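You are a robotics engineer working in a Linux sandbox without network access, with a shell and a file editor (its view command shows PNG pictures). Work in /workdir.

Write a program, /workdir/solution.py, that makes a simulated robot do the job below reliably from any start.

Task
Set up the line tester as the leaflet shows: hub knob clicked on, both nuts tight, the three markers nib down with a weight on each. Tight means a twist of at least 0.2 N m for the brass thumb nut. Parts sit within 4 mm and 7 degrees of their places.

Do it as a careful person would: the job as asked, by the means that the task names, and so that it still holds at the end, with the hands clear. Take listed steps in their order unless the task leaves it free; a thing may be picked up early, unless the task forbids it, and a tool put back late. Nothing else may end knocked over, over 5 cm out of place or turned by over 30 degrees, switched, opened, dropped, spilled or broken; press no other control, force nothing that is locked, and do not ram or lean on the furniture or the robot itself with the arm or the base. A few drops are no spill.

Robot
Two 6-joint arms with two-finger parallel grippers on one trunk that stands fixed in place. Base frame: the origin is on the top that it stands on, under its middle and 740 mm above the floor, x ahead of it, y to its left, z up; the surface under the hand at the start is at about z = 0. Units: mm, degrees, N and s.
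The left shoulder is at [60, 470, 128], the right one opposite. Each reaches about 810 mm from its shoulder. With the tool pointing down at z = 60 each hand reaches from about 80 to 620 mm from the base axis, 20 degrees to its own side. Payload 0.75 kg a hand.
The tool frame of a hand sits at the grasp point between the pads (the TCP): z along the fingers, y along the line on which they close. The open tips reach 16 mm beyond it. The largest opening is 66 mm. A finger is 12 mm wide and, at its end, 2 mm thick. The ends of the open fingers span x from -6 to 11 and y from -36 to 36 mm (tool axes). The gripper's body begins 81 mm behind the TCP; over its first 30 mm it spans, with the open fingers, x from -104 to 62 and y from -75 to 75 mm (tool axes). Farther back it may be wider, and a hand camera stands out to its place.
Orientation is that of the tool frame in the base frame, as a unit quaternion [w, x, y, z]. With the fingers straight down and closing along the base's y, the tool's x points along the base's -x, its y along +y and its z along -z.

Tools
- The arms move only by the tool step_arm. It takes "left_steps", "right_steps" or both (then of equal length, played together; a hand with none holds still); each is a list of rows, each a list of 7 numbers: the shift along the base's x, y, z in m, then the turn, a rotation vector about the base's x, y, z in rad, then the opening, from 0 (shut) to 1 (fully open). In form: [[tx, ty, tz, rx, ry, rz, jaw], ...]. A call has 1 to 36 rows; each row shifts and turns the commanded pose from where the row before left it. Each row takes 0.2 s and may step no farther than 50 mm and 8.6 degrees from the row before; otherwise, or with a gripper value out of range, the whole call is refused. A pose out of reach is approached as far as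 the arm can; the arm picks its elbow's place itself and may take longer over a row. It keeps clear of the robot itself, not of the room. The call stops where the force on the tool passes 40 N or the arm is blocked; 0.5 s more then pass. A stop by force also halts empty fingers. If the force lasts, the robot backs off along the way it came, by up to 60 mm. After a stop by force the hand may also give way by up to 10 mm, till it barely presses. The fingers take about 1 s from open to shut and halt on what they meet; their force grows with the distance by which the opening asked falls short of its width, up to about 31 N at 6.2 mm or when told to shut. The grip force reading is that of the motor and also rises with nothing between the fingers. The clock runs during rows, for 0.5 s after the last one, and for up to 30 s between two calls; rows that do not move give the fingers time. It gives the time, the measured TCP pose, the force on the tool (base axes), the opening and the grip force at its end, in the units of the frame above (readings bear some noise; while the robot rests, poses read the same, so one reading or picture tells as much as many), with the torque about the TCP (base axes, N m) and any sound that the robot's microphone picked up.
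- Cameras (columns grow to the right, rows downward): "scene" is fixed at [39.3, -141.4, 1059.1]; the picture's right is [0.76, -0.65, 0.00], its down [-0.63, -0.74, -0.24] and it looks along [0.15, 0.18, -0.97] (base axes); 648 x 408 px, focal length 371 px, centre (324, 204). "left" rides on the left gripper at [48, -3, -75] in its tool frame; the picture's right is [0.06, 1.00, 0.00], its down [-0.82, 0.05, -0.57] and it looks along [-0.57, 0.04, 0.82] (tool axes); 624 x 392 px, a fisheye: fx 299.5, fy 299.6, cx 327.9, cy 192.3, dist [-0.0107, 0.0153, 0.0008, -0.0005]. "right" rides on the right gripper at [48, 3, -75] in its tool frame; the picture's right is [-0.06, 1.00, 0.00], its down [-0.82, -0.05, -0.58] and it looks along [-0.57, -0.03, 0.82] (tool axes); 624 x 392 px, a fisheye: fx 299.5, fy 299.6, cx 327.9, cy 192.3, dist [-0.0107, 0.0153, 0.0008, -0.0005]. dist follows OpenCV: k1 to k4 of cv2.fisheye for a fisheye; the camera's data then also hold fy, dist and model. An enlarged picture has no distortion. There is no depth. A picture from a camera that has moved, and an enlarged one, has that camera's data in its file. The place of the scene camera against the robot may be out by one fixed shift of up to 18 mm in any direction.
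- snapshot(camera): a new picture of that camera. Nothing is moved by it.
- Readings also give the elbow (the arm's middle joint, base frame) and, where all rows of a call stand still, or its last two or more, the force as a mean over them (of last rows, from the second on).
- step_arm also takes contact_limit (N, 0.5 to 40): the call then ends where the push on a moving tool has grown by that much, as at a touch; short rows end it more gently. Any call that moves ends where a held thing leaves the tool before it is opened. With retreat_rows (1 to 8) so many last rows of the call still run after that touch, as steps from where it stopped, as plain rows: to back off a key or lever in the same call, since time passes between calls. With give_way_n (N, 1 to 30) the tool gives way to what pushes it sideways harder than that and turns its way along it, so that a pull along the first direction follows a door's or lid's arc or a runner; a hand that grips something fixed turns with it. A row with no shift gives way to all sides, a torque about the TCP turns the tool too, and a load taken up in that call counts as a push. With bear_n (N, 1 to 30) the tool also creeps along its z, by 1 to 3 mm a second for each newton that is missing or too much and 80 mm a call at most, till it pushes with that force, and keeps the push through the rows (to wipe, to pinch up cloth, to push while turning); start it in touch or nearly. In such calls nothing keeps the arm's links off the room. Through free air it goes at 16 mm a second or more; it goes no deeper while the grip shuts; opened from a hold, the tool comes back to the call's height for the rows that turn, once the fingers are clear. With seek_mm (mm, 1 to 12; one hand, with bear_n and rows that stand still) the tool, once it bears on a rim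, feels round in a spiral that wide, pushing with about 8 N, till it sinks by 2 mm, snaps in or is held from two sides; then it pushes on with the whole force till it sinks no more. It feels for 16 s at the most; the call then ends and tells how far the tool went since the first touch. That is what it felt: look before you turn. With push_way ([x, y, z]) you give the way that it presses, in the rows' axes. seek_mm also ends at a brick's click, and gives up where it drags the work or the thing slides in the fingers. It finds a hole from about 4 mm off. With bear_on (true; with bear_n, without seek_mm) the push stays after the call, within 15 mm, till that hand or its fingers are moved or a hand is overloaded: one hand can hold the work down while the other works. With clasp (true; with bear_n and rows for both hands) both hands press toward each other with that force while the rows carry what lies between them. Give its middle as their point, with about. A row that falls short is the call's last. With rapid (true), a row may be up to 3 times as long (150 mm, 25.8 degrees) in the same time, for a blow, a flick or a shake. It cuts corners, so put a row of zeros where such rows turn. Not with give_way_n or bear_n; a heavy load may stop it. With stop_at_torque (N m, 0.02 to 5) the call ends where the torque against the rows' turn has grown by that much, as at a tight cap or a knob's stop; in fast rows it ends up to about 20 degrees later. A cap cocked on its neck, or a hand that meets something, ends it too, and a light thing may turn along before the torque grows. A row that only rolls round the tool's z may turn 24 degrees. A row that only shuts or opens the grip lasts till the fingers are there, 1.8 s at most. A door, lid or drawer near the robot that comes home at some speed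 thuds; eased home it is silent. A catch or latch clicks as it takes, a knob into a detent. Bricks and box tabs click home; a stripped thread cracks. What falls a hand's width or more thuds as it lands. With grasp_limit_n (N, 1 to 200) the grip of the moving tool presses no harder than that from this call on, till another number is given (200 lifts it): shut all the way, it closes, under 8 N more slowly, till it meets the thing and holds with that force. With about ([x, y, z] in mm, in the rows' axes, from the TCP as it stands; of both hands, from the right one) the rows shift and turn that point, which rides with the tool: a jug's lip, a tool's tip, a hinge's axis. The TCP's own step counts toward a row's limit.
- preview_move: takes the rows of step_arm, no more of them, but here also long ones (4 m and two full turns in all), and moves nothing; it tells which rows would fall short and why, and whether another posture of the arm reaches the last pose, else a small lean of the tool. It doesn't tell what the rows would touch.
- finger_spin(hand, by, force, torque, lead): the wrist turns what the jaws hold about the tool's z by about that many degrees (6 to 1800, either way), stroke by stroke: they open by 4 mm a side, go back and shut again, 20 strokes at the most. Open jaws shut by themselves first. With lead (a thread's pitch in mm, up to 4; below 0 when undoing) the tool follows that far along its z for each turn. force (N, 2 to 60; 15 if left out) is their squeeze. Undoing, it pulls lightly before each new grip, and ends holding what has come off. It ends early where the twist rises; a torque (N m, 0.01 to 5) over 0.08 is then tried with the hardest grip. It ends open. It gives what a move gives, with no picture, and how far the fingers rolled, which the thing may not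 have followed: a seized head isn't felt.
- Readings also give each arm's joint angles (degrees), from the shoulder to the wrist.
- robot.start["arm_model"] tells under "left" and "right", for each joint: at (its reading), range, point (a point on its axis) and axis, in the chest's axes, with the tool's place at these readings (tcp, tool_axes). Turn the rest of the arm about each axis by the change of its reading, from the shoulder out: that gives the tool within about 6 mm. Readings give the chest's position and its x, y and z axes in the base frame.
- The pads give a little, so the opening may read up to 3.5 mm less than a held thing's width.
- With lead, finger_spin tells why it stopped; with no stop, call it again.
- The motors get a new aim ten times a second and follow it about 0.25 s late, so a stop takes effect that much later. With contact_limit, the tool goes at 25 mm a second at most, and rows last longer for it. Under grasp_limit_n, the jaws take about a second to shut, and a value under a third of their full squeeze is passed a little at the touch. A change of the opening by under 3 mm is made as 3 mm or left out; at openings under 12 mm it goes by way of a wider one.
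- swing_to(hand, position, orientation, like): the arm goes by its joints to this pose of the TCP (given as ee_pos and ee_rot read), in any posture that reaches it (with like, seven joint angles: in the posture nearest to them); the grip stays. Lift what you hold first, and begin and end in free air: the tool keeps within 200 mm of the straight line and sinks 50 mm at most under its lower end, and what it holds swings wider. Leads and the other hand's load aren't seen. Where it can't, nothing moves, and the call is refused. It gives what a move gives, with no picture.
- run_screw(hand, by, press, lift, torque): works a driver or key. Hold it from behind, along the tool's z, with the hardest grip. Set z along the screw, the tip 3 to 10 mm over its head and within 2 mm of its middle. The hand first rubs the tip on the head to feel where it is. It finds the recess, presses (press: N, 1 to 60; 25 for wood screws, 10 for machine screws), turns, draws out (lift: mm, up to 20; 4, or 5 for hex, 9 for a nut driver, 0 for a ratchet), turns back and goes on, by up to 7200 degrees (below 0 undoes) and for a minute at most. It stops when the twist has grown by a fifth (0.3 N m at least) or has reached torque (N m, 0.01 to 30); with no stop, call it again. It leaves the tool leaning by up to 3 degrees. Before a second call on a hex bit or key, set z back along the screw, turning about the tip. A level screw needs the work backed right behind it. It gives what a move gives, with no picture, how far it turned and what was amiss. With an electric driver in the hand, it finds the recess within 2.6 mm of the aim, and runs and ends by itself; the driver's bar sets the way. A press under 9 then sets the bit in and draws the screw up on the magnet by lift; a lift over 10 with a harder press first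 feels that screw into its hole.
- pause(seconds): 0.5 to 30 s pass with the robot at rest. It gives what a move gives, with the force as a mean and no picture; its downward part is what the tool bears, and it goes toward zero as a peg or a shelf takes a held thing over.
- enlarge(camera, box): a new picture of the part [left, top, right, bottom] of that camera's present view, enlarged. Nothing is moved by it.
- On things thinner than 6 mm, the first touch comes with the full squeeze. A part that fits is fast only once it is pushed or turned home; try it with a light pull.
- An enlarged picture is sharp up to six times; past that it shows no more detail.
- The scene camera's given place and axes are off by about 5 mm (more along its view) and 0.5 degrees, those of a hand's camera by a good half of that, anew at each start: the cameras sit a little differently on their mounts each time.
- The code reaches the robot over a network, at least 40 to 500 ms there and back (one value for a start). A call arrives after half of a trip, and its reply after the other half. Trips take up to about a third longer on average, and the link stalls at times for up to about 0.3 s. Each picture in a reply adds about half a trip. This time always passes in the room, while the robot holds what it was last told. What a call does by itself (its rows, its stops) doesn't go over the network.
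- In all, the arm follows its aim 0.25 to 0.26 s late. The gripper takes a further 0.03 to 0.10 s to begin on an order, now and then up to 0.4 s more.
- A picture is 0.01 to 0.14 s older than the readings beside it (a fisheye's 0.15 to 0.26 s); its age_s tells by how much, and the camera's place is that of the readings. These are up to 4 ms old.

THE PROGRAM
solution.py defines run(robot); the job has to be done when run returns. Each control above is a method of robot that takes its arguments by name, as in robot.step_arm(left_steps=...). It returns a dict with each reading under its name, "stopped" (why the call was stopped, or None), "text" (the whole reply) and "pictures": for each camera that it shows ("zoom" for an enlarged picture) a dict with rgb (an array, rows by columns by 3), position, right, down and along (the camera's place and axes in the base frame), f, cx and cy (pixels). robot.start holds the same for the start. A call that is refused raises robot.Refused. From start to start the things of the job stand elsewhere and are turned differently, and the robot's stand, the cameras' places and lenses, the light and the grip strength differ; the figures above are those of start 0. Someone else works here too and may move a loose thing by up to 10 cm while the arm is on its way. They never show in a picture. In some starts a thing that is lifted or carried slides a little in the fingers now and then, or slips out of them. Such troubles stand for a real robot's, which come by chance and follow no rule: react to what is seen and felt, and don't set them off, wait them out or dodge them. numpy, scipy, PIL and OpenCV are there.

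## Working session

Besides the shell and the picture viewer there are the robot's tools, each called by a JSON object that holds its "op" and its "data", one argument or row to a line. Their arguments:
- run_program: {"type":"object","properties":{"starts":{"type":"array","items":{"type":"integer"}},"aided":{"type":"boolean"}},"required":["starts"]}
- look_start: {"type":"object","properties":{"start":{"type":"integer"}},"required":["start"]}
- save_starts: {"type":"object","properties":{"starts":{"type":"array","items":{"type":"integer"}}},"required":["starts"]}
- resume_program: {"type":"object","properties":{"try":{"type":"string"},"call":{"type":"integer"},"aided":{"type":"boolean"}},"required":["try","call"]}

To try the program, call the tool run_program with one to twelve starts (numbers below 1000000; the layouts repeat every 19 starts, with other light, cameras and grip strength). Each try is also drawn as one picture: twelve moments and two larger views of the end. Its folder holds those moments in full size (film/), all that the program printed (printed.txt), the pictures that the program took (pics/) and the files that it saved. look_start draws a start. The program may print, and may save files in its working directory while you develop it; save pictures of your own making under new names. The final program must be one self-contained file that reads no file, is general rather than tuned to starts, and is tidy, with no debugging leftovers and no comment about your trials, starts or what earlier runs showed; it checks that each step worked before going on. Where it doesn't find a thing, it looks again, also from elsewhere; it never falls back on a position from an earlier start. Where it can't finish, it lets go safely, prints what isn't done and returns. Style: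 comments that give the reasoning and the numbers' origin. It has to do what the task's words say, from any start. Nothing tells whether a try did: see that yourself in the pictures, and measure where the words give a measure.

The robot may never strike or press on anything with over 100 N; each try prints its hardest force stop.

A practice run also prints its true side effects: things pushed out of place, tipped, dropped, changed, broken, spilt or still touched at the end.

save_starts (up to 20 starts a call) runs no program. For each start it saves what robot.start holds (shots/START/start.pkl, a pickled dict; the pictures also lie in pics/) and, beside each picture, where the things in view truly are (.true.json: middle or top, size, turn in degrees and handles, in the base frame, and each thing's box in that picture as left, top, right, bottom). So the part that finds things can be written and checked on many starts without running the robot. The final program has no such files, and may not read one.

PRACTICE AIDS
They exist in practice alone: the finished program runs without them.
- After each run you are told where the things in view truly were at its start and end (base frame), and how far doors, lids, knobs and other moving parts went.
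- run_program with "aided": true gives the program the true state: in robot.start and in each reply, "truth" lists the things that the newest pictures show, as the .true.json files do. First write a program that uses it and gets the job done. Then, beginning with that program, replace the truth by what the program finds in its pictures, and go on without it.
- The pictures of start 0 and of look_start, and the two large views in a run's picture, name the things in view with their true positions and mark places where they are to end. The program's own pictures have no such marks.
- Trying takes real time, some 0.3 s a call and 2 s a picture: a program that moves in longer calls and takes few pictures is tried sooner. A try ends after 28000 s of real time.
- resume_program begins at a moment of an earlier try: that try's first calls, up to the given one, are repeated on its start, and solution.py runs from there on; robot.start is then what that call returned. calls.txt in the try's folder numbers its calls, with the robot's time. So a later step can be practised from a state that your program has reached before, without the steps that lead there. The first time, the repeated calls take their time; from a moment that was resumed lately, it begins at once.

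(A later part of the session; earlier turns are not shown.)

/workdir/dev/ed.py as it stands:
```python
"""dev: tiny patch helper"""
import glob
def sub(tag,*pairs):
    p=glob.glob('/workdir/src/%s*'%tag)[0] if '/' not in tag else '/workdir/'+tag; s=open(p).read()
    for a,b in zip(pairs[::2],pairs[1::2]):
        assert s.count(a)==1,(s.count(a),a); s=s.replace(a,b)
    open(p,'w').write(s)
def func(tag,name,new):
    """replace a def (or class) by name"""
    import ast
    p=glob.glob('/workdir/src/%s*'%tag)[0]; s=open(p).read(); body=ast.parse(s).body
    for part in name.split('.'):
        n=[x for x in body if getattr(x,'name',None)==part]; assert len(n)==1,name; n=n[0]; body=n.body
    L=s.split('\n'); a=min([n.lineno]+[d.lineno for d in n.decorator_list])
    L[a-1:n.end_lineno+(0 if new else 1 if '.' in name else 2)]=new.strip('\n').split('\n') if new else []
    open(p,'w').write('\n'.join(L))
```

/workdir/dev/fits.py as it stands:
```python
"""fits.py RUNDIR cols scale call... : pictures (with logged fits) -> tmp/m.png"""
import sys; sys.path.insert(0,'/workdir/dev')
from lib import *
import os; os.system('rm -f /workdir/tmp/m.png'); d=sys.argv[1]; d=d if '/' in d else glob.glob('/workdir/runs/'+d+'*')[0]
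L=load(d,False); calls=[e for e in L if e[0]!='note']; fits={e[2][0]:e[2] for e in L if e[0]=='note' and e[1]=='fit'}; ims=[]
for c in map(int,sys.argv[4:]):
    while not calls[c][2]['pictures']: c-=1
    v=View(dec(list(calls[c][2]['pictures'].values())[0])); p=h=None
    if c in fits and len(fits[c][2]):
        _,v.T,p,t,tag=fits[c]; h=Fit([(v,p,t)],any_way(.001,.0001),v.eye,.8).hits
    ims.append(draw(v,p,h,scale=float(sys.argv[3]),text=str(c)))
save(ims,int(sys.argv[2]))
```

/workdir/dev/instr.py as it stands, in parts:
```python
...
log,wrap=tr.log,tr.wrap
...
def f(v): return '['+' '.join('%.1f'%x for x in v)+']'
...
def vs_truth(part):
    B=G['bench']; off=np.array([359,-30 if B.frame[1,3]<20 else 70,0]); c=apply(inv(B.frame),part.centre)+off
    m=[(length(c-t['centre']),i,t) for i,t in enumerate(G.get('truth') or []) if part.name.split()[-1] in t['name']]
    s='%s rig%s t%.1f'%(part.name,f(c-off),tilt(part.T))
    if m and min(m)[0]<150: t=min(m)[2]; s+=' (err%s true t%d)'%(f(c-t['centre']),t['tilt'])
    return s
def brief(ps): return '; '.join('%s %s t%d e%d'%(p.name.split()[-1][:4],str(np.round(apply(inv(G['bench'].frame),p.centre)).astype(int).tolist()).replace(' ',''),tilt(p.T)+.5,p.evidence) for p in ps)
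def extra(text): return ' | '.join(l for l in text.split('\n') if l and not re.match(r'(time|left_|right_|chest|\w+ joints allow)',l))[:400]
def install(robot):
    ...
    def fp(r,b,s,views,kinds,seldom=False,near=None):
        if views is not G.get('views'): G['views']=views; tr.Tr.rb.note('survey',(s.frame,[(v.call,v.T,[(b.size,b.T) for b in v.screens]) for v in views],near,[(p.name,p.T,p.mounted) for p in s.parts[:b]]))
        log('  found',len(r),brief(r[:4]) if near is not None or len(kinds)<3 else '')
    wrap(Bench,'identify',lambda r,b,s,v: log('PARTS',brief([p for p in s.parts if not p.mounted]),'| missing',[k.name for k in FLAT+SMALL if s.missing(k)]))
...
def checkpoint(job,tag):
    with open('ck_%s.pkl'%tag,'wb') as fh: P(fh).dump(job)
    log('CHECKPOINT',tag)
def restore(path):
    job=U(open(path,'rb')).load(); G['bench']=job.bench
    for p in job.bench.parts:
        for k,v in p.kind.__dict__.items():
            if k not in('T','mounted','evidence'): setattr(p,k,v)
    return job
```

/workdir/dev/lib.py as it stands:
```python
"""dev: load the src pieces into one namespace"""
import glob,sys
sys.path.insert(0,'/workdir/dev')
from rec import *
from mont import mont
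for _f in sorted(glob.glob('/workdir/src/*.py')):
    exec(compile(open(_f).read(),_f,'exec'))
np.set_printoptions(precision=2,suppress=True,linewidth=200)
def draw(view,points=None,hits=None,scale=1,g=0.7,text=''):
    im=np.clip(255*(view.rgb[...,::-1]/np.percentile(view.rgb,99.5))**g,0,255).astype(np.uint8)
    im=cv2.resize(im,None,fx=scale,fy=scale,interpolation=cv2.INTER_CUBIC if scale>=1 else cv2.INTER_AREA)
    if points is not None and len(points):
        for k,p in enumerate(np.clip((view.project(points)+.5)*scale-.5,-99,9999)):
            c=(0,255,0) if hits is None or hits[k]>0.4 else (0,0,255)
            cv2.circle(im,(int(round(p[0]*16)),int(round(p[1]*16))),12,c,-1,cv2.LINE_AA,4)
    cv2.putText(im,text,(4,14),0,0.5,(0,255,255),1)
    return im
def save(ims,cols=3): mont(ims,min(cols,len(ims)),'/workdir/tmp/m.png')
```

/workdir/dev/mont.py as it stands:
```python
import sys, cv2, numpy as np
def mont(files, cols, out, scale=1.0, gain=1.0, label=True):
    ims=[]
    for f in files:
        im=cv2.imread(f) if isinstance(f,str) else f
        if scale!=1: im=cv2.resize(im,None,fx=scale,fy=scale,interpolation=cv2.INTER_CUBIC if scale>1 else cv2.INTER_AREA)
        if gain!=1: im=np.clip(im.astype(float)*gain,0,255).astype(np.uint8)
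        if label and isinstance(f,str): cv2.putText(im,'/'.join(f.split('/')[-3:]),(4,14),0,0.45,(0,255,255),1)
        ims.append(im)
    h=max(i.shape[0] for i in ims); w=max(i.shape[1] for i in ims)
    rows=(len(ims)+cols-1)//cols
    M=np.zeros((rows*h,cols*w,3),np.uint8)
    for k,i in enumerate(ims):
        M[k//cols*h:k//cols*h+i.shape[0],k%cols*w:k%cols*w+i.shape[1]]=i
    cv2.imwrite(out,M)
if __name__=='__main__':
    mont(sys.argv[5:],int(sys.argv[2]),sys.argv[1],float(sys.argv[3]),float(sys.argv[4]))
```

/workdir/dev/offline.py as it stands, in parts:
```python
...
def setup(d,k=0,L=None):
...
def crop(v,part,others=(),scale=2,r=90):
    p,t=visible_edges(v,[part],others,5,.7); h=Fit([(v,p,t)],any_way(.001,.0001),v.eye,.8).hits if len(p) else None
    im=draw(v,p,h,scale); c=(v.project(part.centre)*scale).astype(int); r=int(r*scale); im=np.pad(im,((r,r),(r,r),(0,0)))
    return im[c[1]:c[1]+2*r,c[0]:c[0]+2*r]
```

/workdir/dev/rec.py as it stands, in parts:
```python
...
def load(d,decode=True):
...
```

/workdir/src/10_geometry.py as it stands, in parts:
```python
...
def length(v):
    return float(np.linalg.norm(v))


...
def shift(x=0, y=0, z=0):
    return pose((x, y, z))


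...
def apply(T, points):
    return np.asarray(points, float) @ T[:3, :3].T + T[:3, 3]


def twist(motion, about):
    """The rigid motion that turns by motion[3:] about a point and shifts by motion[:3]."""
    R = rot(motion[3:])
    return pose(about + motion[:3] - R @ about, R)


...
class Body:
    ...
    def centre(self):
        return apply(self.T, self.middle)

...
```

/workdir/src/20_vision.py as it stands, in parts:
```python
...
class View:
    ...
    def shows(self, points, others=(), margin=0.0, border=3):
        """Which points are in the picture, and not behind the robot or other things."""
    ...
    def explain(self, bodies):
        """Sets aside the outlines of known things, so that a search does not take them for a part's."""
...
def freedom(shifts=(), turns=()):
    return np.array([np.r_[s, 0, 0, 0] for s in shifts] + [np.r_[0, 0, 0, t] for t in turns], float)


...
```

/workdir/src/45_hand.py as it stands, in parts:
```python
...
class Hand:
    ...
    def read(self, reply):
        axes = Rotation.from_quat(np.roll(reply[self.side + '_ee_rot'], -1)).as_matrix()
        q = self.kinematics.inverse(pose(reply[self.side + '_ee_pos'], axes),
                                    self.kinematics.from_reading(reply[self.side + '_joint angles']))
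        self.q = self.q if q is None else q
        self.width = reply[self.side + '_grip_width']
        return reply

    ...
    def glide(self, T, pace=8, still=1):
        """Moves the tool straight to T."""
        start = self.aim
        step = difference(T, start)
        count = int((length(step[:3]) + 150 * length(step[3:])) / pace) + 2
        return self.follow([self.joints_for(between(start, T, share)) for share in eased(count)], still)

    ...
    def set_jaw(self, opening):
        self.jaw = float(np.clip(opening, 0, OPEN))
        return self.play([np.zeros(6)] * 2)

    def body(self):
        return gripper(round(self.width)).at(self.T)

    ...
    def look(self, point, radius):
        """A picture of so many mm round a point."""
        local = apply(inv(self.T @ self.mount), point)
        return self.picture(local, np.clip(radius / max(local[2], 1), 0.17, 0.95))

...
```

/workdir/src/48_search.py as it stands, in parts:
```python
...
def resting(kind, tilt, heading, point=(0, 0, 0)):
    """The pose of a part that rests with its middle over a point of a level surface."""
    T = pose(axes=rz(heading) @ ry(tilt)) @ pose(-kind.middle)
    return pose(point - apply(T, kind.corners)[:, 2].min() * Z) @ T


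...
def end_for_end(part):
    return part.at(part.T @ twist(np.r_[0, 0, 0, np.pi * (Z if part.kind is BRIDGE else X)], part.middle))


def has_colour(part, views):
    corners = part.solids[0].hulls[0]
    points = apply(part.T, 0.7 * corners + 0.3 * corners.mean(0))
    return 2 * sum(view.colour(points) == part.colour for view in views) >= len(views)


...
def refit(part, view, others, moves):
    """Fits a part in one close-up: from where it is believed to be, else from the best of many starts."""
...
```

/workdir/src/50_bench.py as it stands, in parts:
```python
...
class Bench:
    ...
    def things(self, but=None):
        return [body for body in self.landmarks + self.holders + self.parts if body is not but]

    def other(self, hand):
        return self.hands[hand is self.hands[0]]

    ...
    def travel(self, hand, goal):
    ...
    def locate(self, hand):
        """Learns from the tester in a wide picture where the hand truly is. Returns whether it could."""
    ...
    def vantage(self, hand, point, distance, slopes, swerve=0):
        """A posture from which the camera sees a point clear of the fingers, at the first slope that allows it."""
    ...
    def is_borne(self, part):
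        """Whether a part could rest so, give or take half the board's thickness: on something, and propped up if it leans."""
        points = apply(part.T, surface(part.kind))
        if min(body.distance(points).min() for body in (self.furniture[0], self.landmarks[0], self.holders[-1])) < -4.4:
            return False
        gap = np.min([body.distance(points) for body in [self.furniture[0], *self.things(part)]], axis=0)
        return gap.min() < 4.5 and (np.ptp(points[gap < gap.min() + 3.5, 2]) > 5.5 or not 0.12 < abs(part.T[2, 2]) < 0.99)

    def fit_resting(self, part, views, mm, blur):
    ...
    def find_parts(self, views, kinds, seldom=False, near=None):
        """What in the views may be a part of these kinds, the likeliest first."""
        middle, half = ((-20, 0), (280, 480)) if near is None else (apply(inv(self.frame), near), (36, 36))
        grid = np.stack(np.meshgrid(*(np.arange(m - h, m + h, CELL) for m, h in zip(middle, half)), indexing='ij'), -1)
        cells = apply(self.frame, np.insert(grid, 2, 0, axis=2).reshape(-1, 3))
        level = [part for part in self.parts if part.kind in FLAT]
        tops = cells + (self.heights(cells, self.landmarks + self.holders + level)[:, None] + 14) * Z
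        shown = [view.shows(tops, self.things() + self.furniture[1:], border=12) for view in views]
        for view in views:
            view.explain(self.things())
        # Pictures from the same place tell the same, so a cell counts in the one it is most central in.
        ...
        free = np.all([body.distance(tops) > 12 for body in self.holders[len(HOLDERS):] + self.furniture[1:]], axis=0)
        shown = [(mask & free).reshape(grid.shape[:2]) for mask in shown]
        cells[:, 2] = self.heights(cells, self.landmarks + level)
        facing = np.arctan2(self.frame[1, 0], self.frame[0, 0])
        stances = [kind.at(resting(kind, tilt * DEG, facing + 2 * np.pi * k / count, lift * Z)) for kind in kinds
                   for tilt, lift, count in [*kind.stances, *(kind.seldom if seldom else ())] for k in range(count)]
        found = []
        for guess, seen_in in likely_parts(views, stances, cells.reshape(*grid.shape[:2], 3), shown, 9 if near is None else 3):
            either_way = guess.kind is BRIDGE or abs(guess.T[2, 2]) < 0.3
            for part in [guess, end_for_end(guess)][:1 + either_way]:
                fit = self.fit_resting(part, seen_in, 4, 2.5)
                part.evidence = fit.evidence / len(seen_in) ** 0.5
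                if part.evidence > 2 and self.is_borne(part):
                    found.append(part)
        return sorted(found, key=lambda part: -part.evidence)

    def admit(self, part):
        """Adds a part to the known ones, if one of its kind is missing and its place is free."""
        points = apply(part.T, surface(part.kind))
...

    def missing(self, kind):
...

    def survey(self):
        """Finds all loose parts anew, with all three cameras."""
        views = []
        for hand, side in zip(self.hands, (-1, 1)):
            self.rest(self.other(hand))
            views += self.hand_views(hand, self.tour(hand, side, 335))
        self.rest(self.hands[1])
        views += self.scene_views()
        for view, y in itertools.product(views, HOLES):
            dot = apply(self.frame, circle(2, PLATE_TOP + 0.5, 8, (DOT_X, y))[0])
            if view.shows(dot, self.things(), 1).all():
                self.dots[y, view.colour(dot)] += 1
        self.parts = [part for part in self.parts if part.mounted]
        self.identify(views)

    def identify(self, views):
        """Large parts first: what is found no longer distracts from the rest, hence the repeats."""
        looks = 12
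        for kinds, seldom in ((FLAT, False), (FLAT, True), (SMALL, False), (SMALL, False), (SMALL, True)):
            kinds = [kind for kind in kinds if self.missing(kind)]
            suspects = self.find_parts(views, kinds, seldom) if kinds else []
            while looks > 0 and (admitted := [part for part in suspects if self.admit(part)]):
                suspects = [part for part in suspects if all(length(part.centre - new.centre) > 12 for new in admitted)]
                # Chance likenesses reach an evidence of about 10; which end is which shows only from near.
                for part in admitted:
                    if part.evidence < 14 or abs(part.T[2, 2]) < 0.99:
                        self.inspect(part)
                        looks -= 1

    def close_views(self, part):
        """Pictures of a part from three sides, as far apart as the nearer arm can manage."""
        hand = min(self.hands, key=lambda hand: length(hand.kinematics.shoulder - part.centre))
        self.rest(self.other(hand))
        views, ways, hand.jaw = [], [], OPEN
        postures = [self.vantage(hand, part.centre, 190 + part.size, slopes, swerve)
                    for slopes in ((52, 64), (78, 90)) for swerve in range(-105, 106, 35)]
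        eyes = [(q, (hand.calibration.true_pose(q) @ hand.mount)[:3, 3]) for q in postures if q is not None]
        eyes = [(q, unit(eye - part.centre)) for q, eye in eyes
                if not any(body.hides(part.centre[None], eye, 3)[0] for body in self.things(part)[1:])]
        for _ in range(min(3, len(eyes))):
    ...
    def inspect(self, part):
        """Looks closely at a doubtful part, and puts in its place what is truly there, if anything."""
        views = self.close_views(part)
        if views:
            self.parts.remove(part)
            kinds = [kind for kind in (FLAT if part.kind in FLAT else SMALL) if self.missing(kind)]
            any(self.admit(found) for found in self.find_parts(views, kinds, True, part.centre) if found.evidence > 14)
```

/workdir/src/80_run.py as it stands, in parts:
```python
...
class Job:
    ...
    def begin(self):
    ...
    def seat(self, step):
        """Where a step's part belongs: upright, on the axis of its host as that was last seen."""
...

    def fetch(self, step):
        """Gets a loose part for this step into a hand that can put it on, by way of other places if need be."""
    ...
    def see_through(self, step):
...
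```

```bash
cd /workdir; grep -v -e ' reg ' -e appr runs/012_start11/trace.txt | cut -c1-420
```

```text
   0  466  STEP 7 bridge
   0  466   leg bridge cost 6.0 right alpha 0 tool tilt 0 seat
   4  475    measure 0.90/331 moved [0.2 0.5 -0.3] bridge rig[-149.7 0.1 25.5] t0.1 (err[0.3 0.1 0.5] true t0)
   6  477       glide [0.8 0.1 0.5 0.3 -0.1 0.1] F [-0.3 1.6 3.5]
   7  481       jaw 0 39.7 27.3
   8  484     TEXT step_arm stopped in row 7 (right hand): the held thing left the tool; the commanded pose is now the measured one
   8  484  TROUBLE the right arm stopped: stopped in row 7 (right hand): the held thing left the tool; the commanded pose is now the measured one
   8  484  RECOVER
   9  485       jaw 10.0 10.1 0.1
  10  486       glide [-0.4 -0.9 -6.1 -0.7 0.4 -0.0] F [-0.1 1.5 -6.3]
  92  585    found 2 brid [-151,-4,26] t0 e219; brid [-151,-4,26] t0 e32
  92  598    found 15 
  92  598   inspect weig [-69,284,21] t90 e2
  97  621    found 0 
  97  629    found 1 weig [-69,284,21] t90 e2
  97  629   inspect weig [-69,284,21] t90 e2
 103  648    found 0 
 103  655    found 1 weig [-69,284,21] t90 e2
 103  655   inspect weig [-69,284,21] t90 e2
 109  674    found 0 
 109  674  PARTS brid [-151,-4,26] t0 e219; bush [-26,-172,23] t0 e129; bush [45,-171,23] t0 e92; mark [-91,215,82] t1 e66; bush [-137,-317,23] t0 e63; nut [-77,172,17] t0 e57; mark [-91,275,82] t1 e55; mark [-91,335,82] t1 e51; weig [-146,302,19] t0 e39; nut [133,-319,17] t0 e37 | missing ['weight']
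 109  674  STEP 7 bridge
 109  674   leg bridge cost 6.0 right alpha 0 tool tilt 0 seat
 112  683    measure 0.90/331 moved [0.3 0.3 -0.5] bridge rig[-150.7 -3.3 25.5] t0.1 (err[0.3 -0.3 0.5] true t0)
 114  686       glide [0.4 0.8 0.8 0.1 0.2 0.1] F [0.4 1.2 2.9]
 115  691       jaw 0 39.7 26.8
 116  696       glide [-0.4 -2.8 -7.5 -0.9 0.4 -0.1] F [2.0 1.5 -9.0]
 117  697    hold 0.89/313 w 39.7 moved [-0.4 -0.0 0.1] [-0.0 -0.3 0.0] bridge rig[-151.1 -6.2 53.4] t0.8 (err[-0.1 -0.2 0.4] true t1)
 120  705    hold 0.89/312 w 39.7 moved [0.0 0.0 0.0] [-0.2 0.0 -0.0] bridge rig[-0.5 -0.4 134.5] t0.4 (err[-0.5 -0.4 0.5] true t0)
 123  713       glide [0.4 -0.4 -2.8 -0.3 0.1 0.1] F [5.0 7.9 -3.1]
 124  722       glide [0.5 0.2 3.8 0.4 -0.3 0.1] F [5.8 8.7 10.7]
 124  722    lower True [0.6 0.3 0.8] calls 2
 124  722    put tool tilt 0 q [ 55  40  56   2  86 -34]
 125  726       jaw 50 49.6 0.0
 126  728       glide [0.5 -1.4 -0.4 -0.2 -0.3 0.2] F [1.3 0.9 -4.9]
 127  729    measure 0.91/325 moved [0.6 0.2 1.1] bridge rig[0.6 0.2 86.1] t0.1 (err[-0.4 0.2 1.1] true t0)
 127  729  MOUNTED bridge
 127  729  CHECKPOINT 7
 127  729  STEP 8 nut
 127  729   leg nut cost 7.4 right alpha 0 tool tilt 0 seat
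 129  736    measure 0.78/125 moved [0.4 0.0 -1.4] nut rig[133.7 -319.3 15.6] t0.3
 132  740       glide [1.2 -1.0 1.8 -0.1 -0.1 0.0] F [2.2 0.8 3.9]
 133  741       glide [0.8 0.3 1.3 -0.1 -0.1 0.0] F [1.9 0.7 3.7]
 134  746       jaw 0 25.0 26.8
 135  753       glide [-1.4 -0.5 -3.1 -0.4 0.4 0.0] F [1.0 0.5 -5.3]
 136  753    hold 0.88/121 w 25.0 moved [-1.0 -0.2 0.8] [0.6 0.7 0.0] nut rig[133.3 -319.7 47.7] t1.5
 139  760    hold 0.85/123 w 25.0 moved [0.0 -0.0 -0.1] [0.2 -0.0 -0.0] nut rig[15.6 -96.1 134.7] t0.5
 142  769       glide [-0.2 -0.1 0.9 0.3 -0.2 -0.2] F [1.9 1.5 4.5]
 142  769    lower True [-0.2 -0.0 -2.0] calls 1
 142  769    put tool tilt 1 q [46 18 86  3 77  3]
 143  909     TEXT finger_spin fingers rolled: 416.0 | strokes: 5
 144 1046     TEXT finger_spin fingers rolled: 421.0 | strokes: 6
 145 1127     TEXT finger_spin fingers rolled: 305.0 | strokes: 3 | stopped: the grip shut on nothing
 146 1128       jaw 36 35.9 0.0
 147 1129       glide [0.2 -0.2 -7.2 -0.6 0.5 -0.2] F [0.0 -0.3 -4.7]
 148 1130    measure 0.76/130 moved [0.4 -0.4 2.0] nut rig[0.4 -114.4 101.0] t0.2
 148 1130  MOUNTED nut
 148 1130  CHECKPOINT 8
 148 1130  STEP 9 nut
 148 1136   leg nut cost 16.3 left alpha 20 tool tilt 20 via [-156.0 0.0 9.0] t0
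 153 1149    measure 0.92/94 moved [-0.3 -0.2 0.8] nut rig[-77.0 171.5 17.8] t0.2
 158 1156       glide [-0.1 -0.0 0.3 -0.2 -0.0 -0.1] F [0.1 -1.4 3.6]
 159 1160       jaw 0 24.6 26.9
 160 1163       glide [-1.2 1.8 -4.6 0.8 0.4 -0.0] F [0.8 -0.3 -6.2]
 161 1164    hold 0.85/93 w 24.6 moved [-0.2 0.0 0.3] [-0.0 -0.1 -0.0] nut rig[-78.5 172.6 48.9] t0.8
 163 1172    hold 0.92/95 w 24.6 moved [-1.5 0.3 2.8] [-0.3 -0.4 -0.1] nut rig[-177.8 12.4 33.9] t0.6
 165 1177       glide [2.0 0.4 0.7 -0.2 -0.1 0.1] F [1.2 1.0 3.4]
 165 1177    lower True [2.1 0.4 -2.3] calls 1
 165 1177    put tool tilt 21 q [-81  31  88  21  49 115]
 166 1185       jaw 36 35.5 0.0
 167 1191       glide [1.3 1.6 -5.9 0.4 0.4 -0.1] F [0.4 -0.5 -5.5]
 168 1191    measure 0.86/94 moved [0.1 0.3 1.1] nut rig[-153.8 0.7 15.8] t0.2
 168 1193   leg nut cost 8.0 left alpha 0 tool tilt 0 seat
 171 1201    measure 0.73/125 moved [0.3 0.0 0.5] nut rig[-153.5 0.7 16.3] t0.5
 174 1204       glide [1.0 -0.0 0.6 0.2 0.1 -0.1] F [-0.2 -2.8 4.1]
 175 1208       jaw 0 24.8 26.9
 176 1212       glide [0.6 3.3 -7.2 0.7 -0.1 0.3] F [0.5 -3.3 -6.3]
 177 1213    hold 0.82/125 w 24.8 moved [-0.9 0.2 1.5] [0.2 1.3 -0.0] nut rig[-152.6 4.2 43.0] t1.4
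 180 1219    hold 0.78/124 w 24.8 moved [-0.0 0.0 -0.1] [0.0 -0.1 -0.0] nut rig[18.9 97.7 131.4] t0.6
 184 1228       glide [-0.7 -0.5 0.9 0.2 -0.1 0.0] F [2.0 -1.5 3.0]
 184 1228    lower True [-0.7 -0.5 -2.1] calls 1
 184 1228    put tool tilt 1 q [-53  27  72   1  79 -12]
 185 1374     TEXT finger_spin fingers rolled: 559.0 | strokes: 8
 186 1477     TEXT finger_spin fingers rolled: 240.0 | strokes: 5 | stopped: the arm has no room for the strokes
 187 1480       jaw 36 36.5 0.0
 188 1481       glide [-4.0 1.2 -0.7 0.4 0.3 -0.0] F [0.2 0.0 -4.6]
 189 1482    measure 0.84/126 moved [-1.3 -0.0 2.2] nut rig[-1.3 114.0 101.2] t0.3
 189 1482  MOUNTED nut
 189 1482  CHECKPOINT 9
 189 1482  cpu 56.581292144
```

```bash
cd /workdir; cat > dev/calls.py <<'E'
"""calls.py RUN side call... : brief replies"""
import sys; sys.path.insert(0,'/workdir/dev')
from instr import *
d=glob.glob('/workdir/runs/'+sys.argv[1])[0]; calls=[e for e in load(d,False) if e[0]!='note']; s=sys.argv[2]
for a in sys.argv[3:]:
  for c in (range(int(a.split('-')[0]),int(a.split('-')[-1])+1)):
    n,k,r,dt=calls[c]
    print(c,n,{a:b for a,b in k.items() if 'steps' not in a and a not in('hand','like','position','orientation','box')},r['time'],f(r[s+'_ee_pos']),'q',f(np.delete(r[s+'_joint angles'],2)),'w',r[s+'_grip_width'],'F',f(r[s+'_wrist_force']),r[s+'_ft_torque'],extra(r['text'])[:200] if n!='enlarge' else '')
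E
python dev/calls.py 012_start11 right 142-146; python dev/calls.py 012_start11 left 184-187; python dev/fits.py 012 3 0.6 139 148 189
```

```text
142 step_arm {} 900.1 [359.4 -149.9 124.5] q [45.7 17.9 85.8 2.7 77.1 2.5] w 25.0 F [1.9 1.5 4.5] [-0.2, 0.12, 0.04] 
143 finger_spin {'by': 1800, 'force': 15, 'torque': 0.3, 'lead': 1.25} 979.1 [360.9 -149.6 126.8] q [45.5 18.4 84.7 2.9 78.1 151.5] w 65.9 F [4.6 4.7 2.3] [-0.15, 0.2, 0.0] fingers rolled: 416.0 | strokes: 5
144 finger_spin {'by': 1800, 'force': 15, 'torque': 0.3, 'lead': 1.25} 1042.1 [360.0 -149.5 125.9] q [45.6 18.4 84.9 2.9 77.9 150.6] w 58.6 F [-1.7 -1.5 -1.4] [0.23, -0.1, 0.0] fingers rolled: 421.0 | strokes: 6
145 finger_spin {'by': 1800, 'force': 15, 'torque': 0.3, 'lead': 1.25} 1082.6 [359.6 -150.2 126.6] q [45.5 18.3 84.8 3.1 78.3 67.7] w 0.0 F [-2.5 -3.0 0.8] [-0.07, 0.17, 0.01] fingers rolled: 305.0 | strokes: 3 | stopped: the grip shut on nothing
146 step_arm {} 1084.1 [359.6 -150.2 126.6] q [45.5 18.3 84.8 3.1 78.3 67.7] w 35.9 F [-1.7 -3.7 1.7] [-0.05, 0.2, -0.01] 
184 step_arm {} 1181.6 [357.3 79.6 125.2] q [53.0 26.6 72.0 -0.8 79.6 11.6] w 24.8 F [2.0 -1.5 3.0] [0.14, 0.22, 0.0] 
185 finger_spin {'by': 1800, 'force': 15, 'torque': 0.3, 'lead': 1.25} 1248.0 [357.9 80.7 122.3] q [52.8 26.8 72.2 -0.5 79.4 -146.8] w 39.7 F [-4.5 6.1 -2.8] [-0.22, -0.15, 0.01] fingers rolled: 559.0 | strokes: 8
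186 finger_spin {'by': 1800, 'force': 15, 'torque': 0.3, 'lead': 1.25} 1299.0 [358.3 80.2 120.7] q [52.8 27.0 72.3 -0.6 79.2 -146.3] w 24.6 F [3.9 -4.4 -0.4] [0.19, 0.12, 0.06] fingers rolled: 240.0 | strokes: 5 | stopped: the arm has no room for the strokes
187 step_arm {} 1300.3 [358.3 80.2 120.7] q [52.8 27.0 72.3 -0.6 79.2 -146.3] w 36.5 F [2.7 -3.7 1.3] [0.05, 0.09, 0.0] 
```

View /workdir/tmp/m.png

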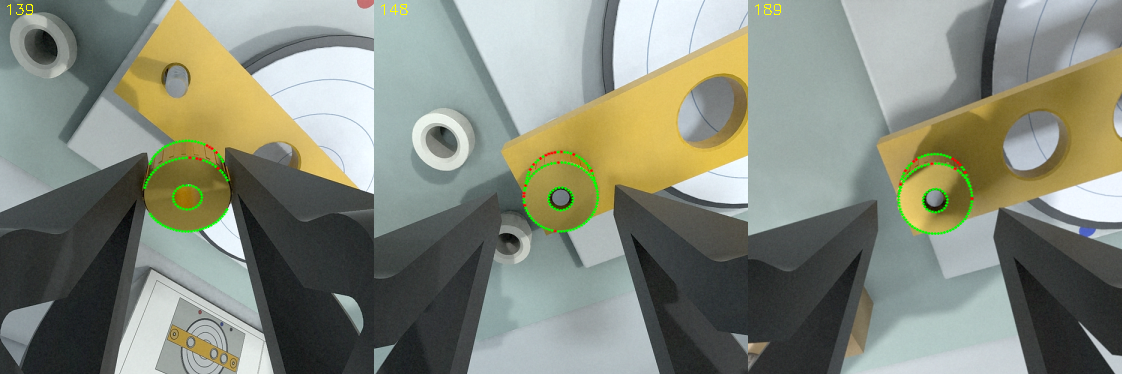

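```bash
cd /workdir; sed -n '1,2p;375,378p' runs/012_start11/calls.txt; tail -1 runs/012_start11/calls.txt; cat > solution.py <<'E'
import sys; sys.path.insert(0,'/workdir/dev')
from instr import *
def run(robot):
    rb=install(robot); job=restore('/workdir/runs/012_start11/ck_7.pkl'); B=job.bench; F=job.fitter
    step=job.steps[7]; seat=job.seat(step); hand=job.fetch(step); nut=hand.part; w=B.other(hand)
    F.put(hand, seat@shift(z=17), 1, step.host.part)
    w.jaw=OPEN; B.travel(w,B.vantage(w,seat[:3,3],260,(25,32,40,48),-25)); B.locate(w)
    def see():
        v=w.look(seat[:3,3]+15*Z,30); v.screens.append(hand.body()); p=NUT.at(seat@shift(z=8))
        r=refit(p,v,[],freedom([1.5*X,1.5*Y,6*Z],np.eye(3)*.001)); log('SEE %.2f'%r.share,f(p.T[:3,3]-seat[:3,3]),'hand foot',f((hand.T@hand.hold)[:3,3]-seat[:3,3]))
    see()
    hand.glide(shift(z=-12)@hand.aim,3,2); see()
    def roll(deg,pace,**k):
        n=int(abs(deg)/pace)+1; row=[0,0,0,*(hand.command[:3,2]*deg*DEG/n),hand.jaw/OPEN]
        r=hand.read(rb.step_arm(**{hand.side+'_steps':[list(map(float,row))]*n},**k))
        log('roll',deg,'t',r['time'],'q',f(hand.q/DEG),'w',hand.width,'F',r[hand.side+'_wrist_force'],r[hand.side+'_ft_torque'])
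        return r
    roll(160-hand.q[5]/DEG,15,stop_at_torque=0.2); see()
    for k in range(14):
        hand.set_jaw(36); roll(-160-hand.q[5]/DEG,23); hand.set_jaw(0)
        r=roll(320,15,stop_at_torque=0.2); see()
        if r['stopped']: break
    for k in range(2):
        r=roll(20,1,stop_at_torque=0.3)
    roll(3,1); roll(3,1)
    hand.set_jaw(36); see()
E
```

```text
1 0.9 s swing_to
2 5.4 s step_arm
375 866.9 s step_arm
376 867.1 s enlarge
377 875.2 s step_arm
378 875.4 s enlarge
438 1302.6 s enlarge
```

{"op": "resume_program", "data": {
  "try": "012_start11",
  "call": 376,
  "aided": true
}}

```text
start 11: the program crashed; ended at 888 s after 8 calls; force stops 0; side effects: lt nut0 is still touched; picture: runs/013_start11/film.png
truly, at the start (base frame, mm): bearing ring middle [276.0, -249.0, 13.0], turned 41.0 degrees; black turntable middle [401.0, 240.0, 24.0], turned -90.0 degrees; round test card middle [409.0, -300.0, 40.0], turned -90.0 degrees; spacer sleeve middle [496.0, 6.0, 38.0], turned -54.0 degrees; spacer sleeve middle [281.0, -202.0, 38.0], turned -76.0 degrees; yellow bridge middle [209.0, -30.0, 25.0], turned -90.0 degrees; guide bush middle [404.0, -201.0, 23.0], turned -92.0 degrees; black sample marker middle [268.0, 245.0, 82.0], turned -90.0 degrees; steel weight middle [213.0, 272.0, 20.0], turned -143.0 degrees; guide bush middle [222.0, -347.0, 23.0], turned -24.0 degrees; blue sample marker middle [268.0, 185.0, 82.0], turned -90.0 degrees; steel weight middle [270.0, 377.0, 12.0], turned -175.0 degrees; guide bush middle [333.0, -202.0, 23.0], turned 24.0 degrees; red sample marker middle [268.0, 305.0, 82.0], turned -90.0 degrees; steel weight middle [336.0, 373.0, 12.0], turned -176.0 degrees; red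 hub knob middle [374.0, -390.0, 21.0], turned -7.0 degrees
truly, at the end (base frame, mm): black turntable middle [359.0, -30.0, 44.0], turned 106.0 degrees; round test card middle [360.0, -30.0, 38.0], turned -11.0 degrees; spacer sleeve middle [359.0, 84.0, 50.0], turned 34.0 degrees; spacer sleeve middle [359.0, -144.0, 50.0], turned -136.0 degrees; yellow bridge middle [335.0, -435.0, 6.0], turned -179.0 degrees; guide bush middle [404.0, -201.0, 23.0], turned -92.0 degrees; black sample marker middle [268.0, 245.0, 82.0], turned -90.0 degrees; steel weight middle [213.0, 272.0, 20.0], turned -143.0 degrees; guide bush middle [222.0, -347.0, 23.0], turned -24.0 degrees; blue sample marker middle [268.0, 186.0, 82.0], turned -90.0 degrees; steel weight middle [270.0, 377.0, 12.0], turned -175.0 degrees; guide bush middle [333.0, -202.0, 23.0], turned 24.0 degrees; red sample marker middle [268.0, 305.0, 82.0], turned -90.0 degrees; steel weight middle [336.0, 373.0, 12.0], turned -176.0 degrees; red hub knob middle [359.0, -30.0, 51.0], turned 44.0 degrees; brass thumb nut middle [491.0, -350.0, 47.0], turned 106.0 degrees
Traceback (most recent call last):
  File "solution.py", line 6, in run
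    F.put(hand, seat@shift(z=17), 1, step.host.part)
                                     ^^^^^^^^^^^^^^
AttributeError: 'NoneType' object has no attribute 'part'
```

```bash
cd /workdir; grep -v -e ' reg ' -e appr runs/013_start11/trace.txt | cut -c1-260
```

```text
   0  179   leg nut cost 7.4 right alpha 0 tool tilt 0 seat
   2  185    measure 0.77/125 moved [0.3 -0.2 -1.4] nut rig[133.6 -319.5 15.6] t0.3 (err[0.6 -0.5 -1.4] true t0)
   5  189       glide [0.3 -0.3 0.5 0.3 -0.3 0.0] F [1.8 1.0 3.6]
   6  193       jaw 0 25.0 26.8
   7  197       glide [-1.5 -0.7 -4.5 0.0 0.7 0.0] F [0.1 0.0 -6.0]
   8  198    hold 0.89/121 w 25.0 moved [-1.2 -0.2 0.9] [0.3 1.0 0.0] nut rig[133.0 -320.1 44.9] t1.7 (err[1.0 -0.1 -2.1] true t1)
```

```bash
cd /workdir; python - <<'E'
import sys; sys.path.insert(0,'/workdir/dev')
from offline import *
B,views,truth=setup('runs/012_start11',0) if 0 else (None,None,None)
L=load('runs/012_start11',False); L[0]=load('runs/011_start11',False)[0]
B,views,truth=setup('runs/012_start11',0,L)
ims=[]
for c in ([-89,406,12.5],[-22,402,12.5]):
    p=WEIGHT.at(B.frame@resting(WEIGHT,np.pi/2,0,np.array(c)*[1,1,0]))
    vs=[v for v in views if v.shows(p.centre[None],B.things(),border=12)[0]]
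    print([v.call for v in vs]); ims+=[crop(v,p,scale=1.5,r=70) for v in vs]
save(ims,4)
E
```

```text
[69, 74, 86, 92]
[69, 70, 74, 92]
```

View /workdir/tmp/m.png

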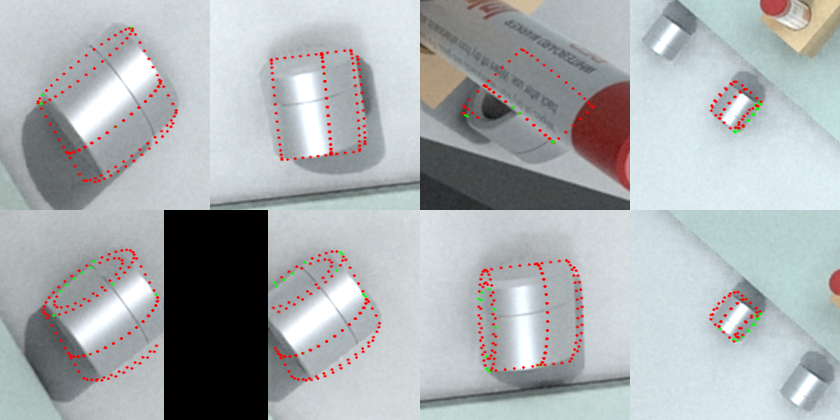

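```bash
cd /workdir; export OMP_NUM_THREADS=1 OPENBLAS_NUM_THREADS=1; python - <<'E'
import sys; sys.path.insert(0,'/workdir/dev')
from offline import *
import lib
L=load('runs/012_start11',False); L[0]=load('runs/011_start11',False)[0]
B,views,truth=setup('runs/012_start11',0,L)
ims=[]
for v in views: v.explain(B.things())
for c in ([-89,406,12.5],[-22,402,12.5]):
  for h in (90,-90):
    p=WEIGHT.at(B.frame@resting(WEIGHT,np.pi/2,h*DEG,np.array(c)*[1,1,0]))
    vs=[v for v in views if v.shows(p.centre[None],B.things(),border=12)[0]]
    fit=B.fit_resting(p,vs,4,4); print(h,fit.share,fit.evidence,apply(inv(B.frame),p.centre),fit.amount)
    ims+=[crop(v,p,scale=1.5,r=70) for v in vs]
save(ims,4)
lp=lib.likely_parts
def lp2(*a):
    for p,s in lp(*a):
        print(instr.brief([p]),len(s),end=' | '); yield p,s
lib.likely_parts=lp2
print('\n',instr.brief(B.find_parts(views,[WEIGHT])))
E
```

```text
90 0.5002639719736998 25.81941710115774 [-89.71 406.79  12.14] [-0.01 -0.01  0.31  0.03 -0.21 -0.62  0.85  0.5  -0.91  1.32 -0.45 -0.1  -0.37]
-90 0.322493299681643 -20.15887292189302 [-89.32 407.36  12.1 ] [-0.   -0.   -0.   -0.   -0.02  1.55 -1.09 -0.04  1.41 -0.89 -0.25 -0.    0.22]
90 0.5805181557711779 45.529258301386776 [-22.37 402.54  12.24] [-0.01  0.02  0.12  0.04  1.07  0.05  0.15 -0.02  0.06 -0.08 -0.12  0.02  0.09]
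-90 0.35150448107212523 -12.583297534369791 [-22.65 403.41  12.44] [-0.03  0.02  0.36  0.01 -2.2   1.32 -1.09 -1.41  1.24 -0.    0.58 -0.6   0.88]
weig [-147,303,19] t0 e0 5 | weig [-150,-57,19] t0 e0 3 | weig [-150,30,19] t0 e0 5 | weig [-27,-174,19] t0 e0 6 | weig [45,-171,19] t0 e0 4 | weig [-141,-318,19] t0 e0 3 | weig [-150,69,19] t0 e0 4 | weig [-24,402,10] t0 e0 3 | weig [-90,408,10] t0 e0 4 | weig [-102,246,19] t0 e0 4 | weig [-150,-57,24] t26 e0 3 | weig [-144,300,24] t26 e0 5 | weig [-21,-177,24] t26 e0 6 | weig [51,-174,24] t26 e0 4 | weig [-141,-318,24] t26 e0 3 | weig [-24,405,15] t26 e0 3 | weig [-87,408,15] t26 e0 4 | weig [-129,249,24] t26 e0 4 | weig [-99,246,24] t26 e0 4 | weig [-168,-102,21] t90 e0 3 | weig [252,429,12] t90 e0 1 | weig [-90,405,12] t90 e0 4 | weig [-24,402,12] t90 e0 3 | weig [-69,282,21] t90 e0 2 | weig [-75,408,12] t90 e0 3 | weig [-69,300,21] t90 e0 2 | weig [222,426,12] t90 e0 1 | weig [-117,-99,21] t90 e0 4 | weig [-9,402,12] t90 e0 3 | weig [-27,-174,19] t180 e0 6 | weig [48,-171,19] t180 e0 4 | weig [-150,-57,19] t180 e0 3 | weig [-147,303,19] t180 e0 5 | weig [-138,-318,19] t180 e0 4 | weig [-21,405,10] t180 e0 3 | 
 weig [-146,302,19] t0 e39; weig [-151,-57,25] t20 e26; weig [-151,-57,19] t0 e14; weig [-168,-101,21] t90 e11; weig [-151,70,19] t0 e3; weig [-69,284,21] t90 e2
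```

View /workdir/tmp/m.png

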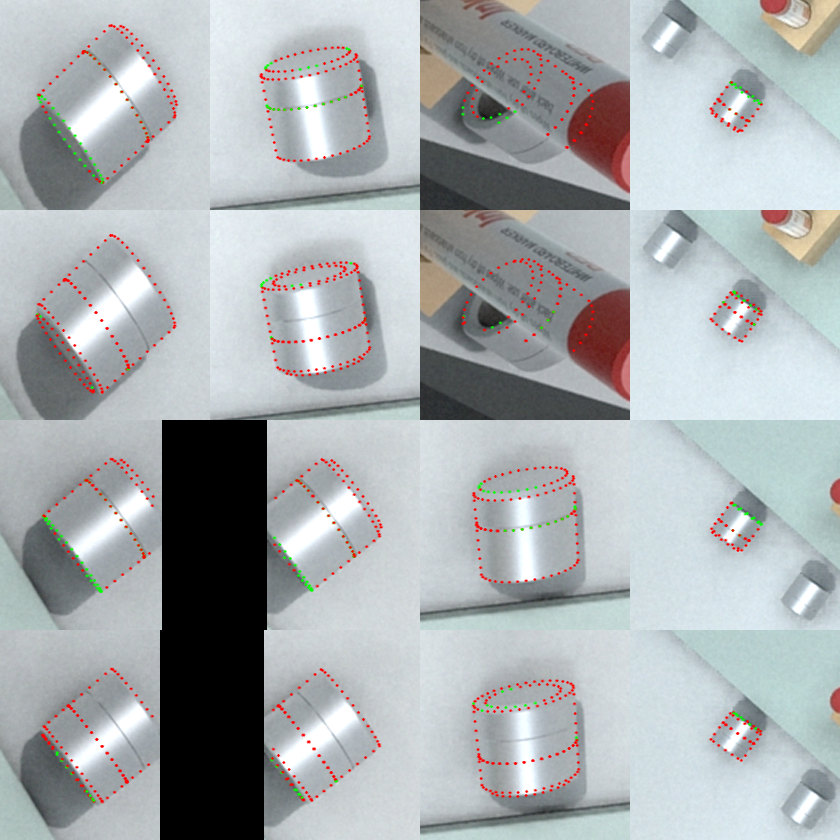

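```bash
cd /workdir; export OMP_NUM_THREADS=1 OPENBLAS_NUM_THREADS=1; python - <<'E'
import sys; sys.path.insert(0,'/workdir/dev')
from offline import *
import lib
L=load('runs/012_start11',False); L[0]=load('runs/011_start11',False)[0]
B,views,truth=setup('runs/012_start11',0,L)
lp=lib.likely_parts; C=[]
def lp2(*a):
    for p,s in lp(*a):
        if apply(inv(B.frame),p.centre)[1]>390 and abs(p.T[2,2])<.1: C.append((p.at(p.T),s))
        yield p,s
lib.likely_parts=lp2
B.find_parts(views,[WEIGHT])
for g,s in C:
    print(instr.brief([g]),g.T[:3,2])
    for blur in (2.5,4,6):
        for p in (g.at(g.T),end_for_end(g)):
            fit=B.fit_resting(p,s,4,blur); print('   ',blur,'%.2f %.0f'%(fit.share,fit.evidence),p.T[:3,2],B.is_borne(p),end='')
        print()
E
```

```text
weig [252,429,12] t90 e0 [-0.01  1.    0.  ]
    2.5 0.11 -4 [-0.08  1.   -0.  ] True    2.5 0.10 -4 [ 0.06 -1.    0.  ] True
    4 0.11 -4 [-0.09  1.   -0.  ] True    4 0.13 -0 [ 0.08 -1.   -0.  ] True
    6 0.15 -1 [-0.05  1.    0.  ] True    6 0.13 -0 [ 0.09 -1.   -0.  ] True
weig [-90,405,12] t90 e0 [1.   0.01 0.  ]
    2.5 0.36 -4 [1.   0.1  0.01] True    2.5 0.37 -1 [-1.   -0.1  -0.01] True
    4 0.37 -2 [1.   0.1  0.01] True    4 0.37 -0 [-1.   -0.09 -0.01] True
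    6 0.38 -1 [1.   0.07 0.03] True    6 0.38 2 [-1.   -0.09 -0.  ] True
weig [-24,402,12] t90 e0 [1.   0.01 0.  ]
    2.5 0.22 -48 [ 1.   -0.06  0.01] True    2.5 0.29 -18 [-0.99 -0.11 -0.01] True
    4 0.23 -44 [ 1.   -0.04  0.01] True    4 0.29 -18 [-1.   -0.1  -0.01] True
    6 0.24 -43 [ 1.   -0.01  0.01] True    6 0.30 -17 [-0.99 -0.11 -0.01] True
weig [-75,408,12] t90 e0 [-1.   -0.01  0.  ]
    2.5 0.32 -14 [-1.   -0.05  0.  ] True    2.5 0.25 -28 [0.99 0.14 0.01] True
    4 0.32 -14 [-1.   -0.06  0.  ] True    4 0.30 -18 [ 1.    0.1  -0.01] True
    6 0.32 -14 [-1.   -0.06  0.  ] True    6 0.29 -25 [ 0.99  0.15 -0.02] True
weig [222,426,12] t90 e0 [-0.01  1.    0.  ]
    2.5 0.06 -4 [-0.04  1.    0.  ] True    2.5 0.06 -5 [ 0.03 -1.    0.  ] True
    4 0.06 -4 [-0.04  1.    0.  ] True    4 0.08 -1 [ 0.08 -1.   -0.  ] False
    6 0.07 -4 [-0.06  1.    0.  ] True    6 0.08 -1 [ 0.08 -1.   -0.  ] False
weig [-9,402,12] t90 e0 [-1.   -0.01  0.  ]
    2.5 0.33 -12 [-1.   -0.07  0.  ] True    2.5 0.23 -45 [0.98 0.17 0.01] True
    4 0.33 -10 [-1.   -0.03  0.  ] True    4 0.33 -20 [1.   0.04 0.01] True
    6 0.33 -11 [-1.   -0.04  0.  ] True    6 0.33 -19 [1.   0.04 0.01] True
```

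```bash
cd /workdir/dev; python - <<'E'
from ed import *
sub('50','''            either_way = guess.kind is BRIDGE or abs(guess.T[2, 2]) < 0.3
            for part in [guess, end_for_end(guess)][:1 + either_way]:
''','''            for part in look_alikes(guess):
''','if part.evidence > 2 and self.is_borne(part):','if part.evidence > -8 and self.is_borne(part):',
'''        self.parts = [part for part in self.parts if part.mounted]
        self.identify(views)
''','''        self.identify(views)
''')
func('50','Bench.identify','''
    def identify(self, views):
        """Large parts first: what is found no longer distracts from the rest, hence the repeats."""
        former, inspected = [part for part in self.parts if not part.mounted], []
        self.parts = [part for part in self.parts if part.mounted]

        def weigh(suspects):
            def is_new(part):
                return all(length(part.centre - spot) > 14 for spot in inspected)
            while admitted := [part for part in suspects if is_new(part) and self.admit(part)]:
                suspects = [part for part in suspects if part not in admitted and len(inspected) < 14]
                # Chance likenesses reach an evidence of about 10; which end is which shows only from near.
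                for part in admitted:
                    if part.evidence < 14 or abs(part.T[2, 2]) < 0.99:
                        inspected.append(part.centre)
                        self.inspect(part)

        for kinds, seldom, least in ((FLAT, False, 2), (FLAT, True, 2), (SMALL, False, 6), (SMALL, False, 4)):
            weigh([part for part in self.find_parts(views, kinds, seldom) if part.evidence > least])
        for part in former:
            part.evidence = 0
        weigh(former)
        weigh(self.find_parts(views, SMALL, True))
''')
sub('50','''        """What in the views may be a part of these kinds, the likeliest first."""
''','''        """What in the views may be a missing part of these kinds, the likeliest first."""
        kinds = [kind for kind in kinds if self.missing(kind)]
        if not kinds:
            return []
''','''            kinds = [kind for kind in (FLAT if part.kind in FLAT else SMALL) if self.missing(kind)]
            any(self.admit(found) for found in self.find_parts(views, kinds, True, part.centre) if found.evidence > 14)''','''            found = self.find_parts(views, FLAT if part.kind in FLAT else SMALL, True, part.centre)
            any(self.admit(other) for other in found if other.evidence > 14)''')
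sub('48','''def has_colour(''','''def look_alikes(part):
    """The turns of a part that have much the same outline: a lying weight's is nearly a square."""
    count = 1 if abs(part.T[2, 2]) > 0.3 and part.kind is not BRIDGE else 4 if part.kind in (WEIGHT, KNOB, BUSH) else 2
    return [part.at(twist(np.r_[0, 0, 0, 2 * np.pi * k / count * Z], part.centre) @ part.T) for k in range(count)]


def has_colour(''')
sub('dev/instr.py',"        log('  found',","        if r: log('  found',")
E
cd /workdir; cat > solution.py <<'E'
import sys; sys.path.insert(0,'/workdir/dev')
from instr import *
def run(robot):
    rb=install(robot); job=Job(rb); job.begin(); checkpoint(job,'0'); B=job.bench; F=job.fitter
    n=int(os.getcwd().split('start')[-1])
    todo={13:[4,5,6],4:[4,5,6],2:range(7),1:[*range(7),*range(9,18)],0:[0,1,4,5,6,*range(9,18)],3:[0,1,4,5,6,*range(9,18)]}[n]
    for k in todo:
        if not job.see_through(job.steps[k]): return
    if n not in (13,4): return
    step=job.steps[7]; seat=job.seat(step); hand=job.fetch(step); nut=hand.part; w=B.other(hand)
    F.put(hand, seat@shift(z=17), 1)
    w.jaw=OPEN; B.travel(w,B.vantage(w,seat[:3,3],280,(25,32,40,48,56),0)); B.locate(w); checkpoint(job,'n')
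    def see():
        v=w.look(seat[:3,3]+15*Z,30); v.screens.append(hand.body()); p=NUT.at(seat@shift(z=8))
        r=refit(p,v,[],freedom([1.5*X,1.5*Y,6*Z],np.eye(3)*.001)); log('SEE %.2f'%r.share,f(p.T[:3,3]-seat[:3,3]),'hand foot',f((hand.T@hand.hold)[:3,3]-seat[:3,3]),vs_truth(p))
    see()
    hand.glide(shift(z=-12)@hand.aim,3,2); see()
    def roll(deg,pace,**k):
        n=int(abs(deg)/pace)+1; row=[0,0,0,*(hand.command[:3,2]*deg*DEG/n),hand.jaw/OPEN]
        r=hand.read(rb.step_arm(**{hand.side+'_steps':[list(map(float,row))]*n},**k))
        log('roll %d'%deg,'t',r['time'],'q',f(hand.q/DEG),'w',hand.width,'F',r[hand.side+'_wrist_force'],r[hand.side+'_ft_torque'])
        return r
    roll(160-hand.q[5]/DEG,15,stop_at_torque=0.2); see()
    for k in range(12):
        hand.set_jaw(36); roll(-160-hand.q[5]/DEG,23); hand.set_jaw(0)
        r=roll(320,15,stop_at_torque=0.2); see()
        if r['stopped']: break
    for k in range(2):
        r=roll(20,1,stop_at_torque=0.3)
    roll(3,1); roll(3,1)
    hand.set_jaw(36); see()
E
```

```text
(no output)
```

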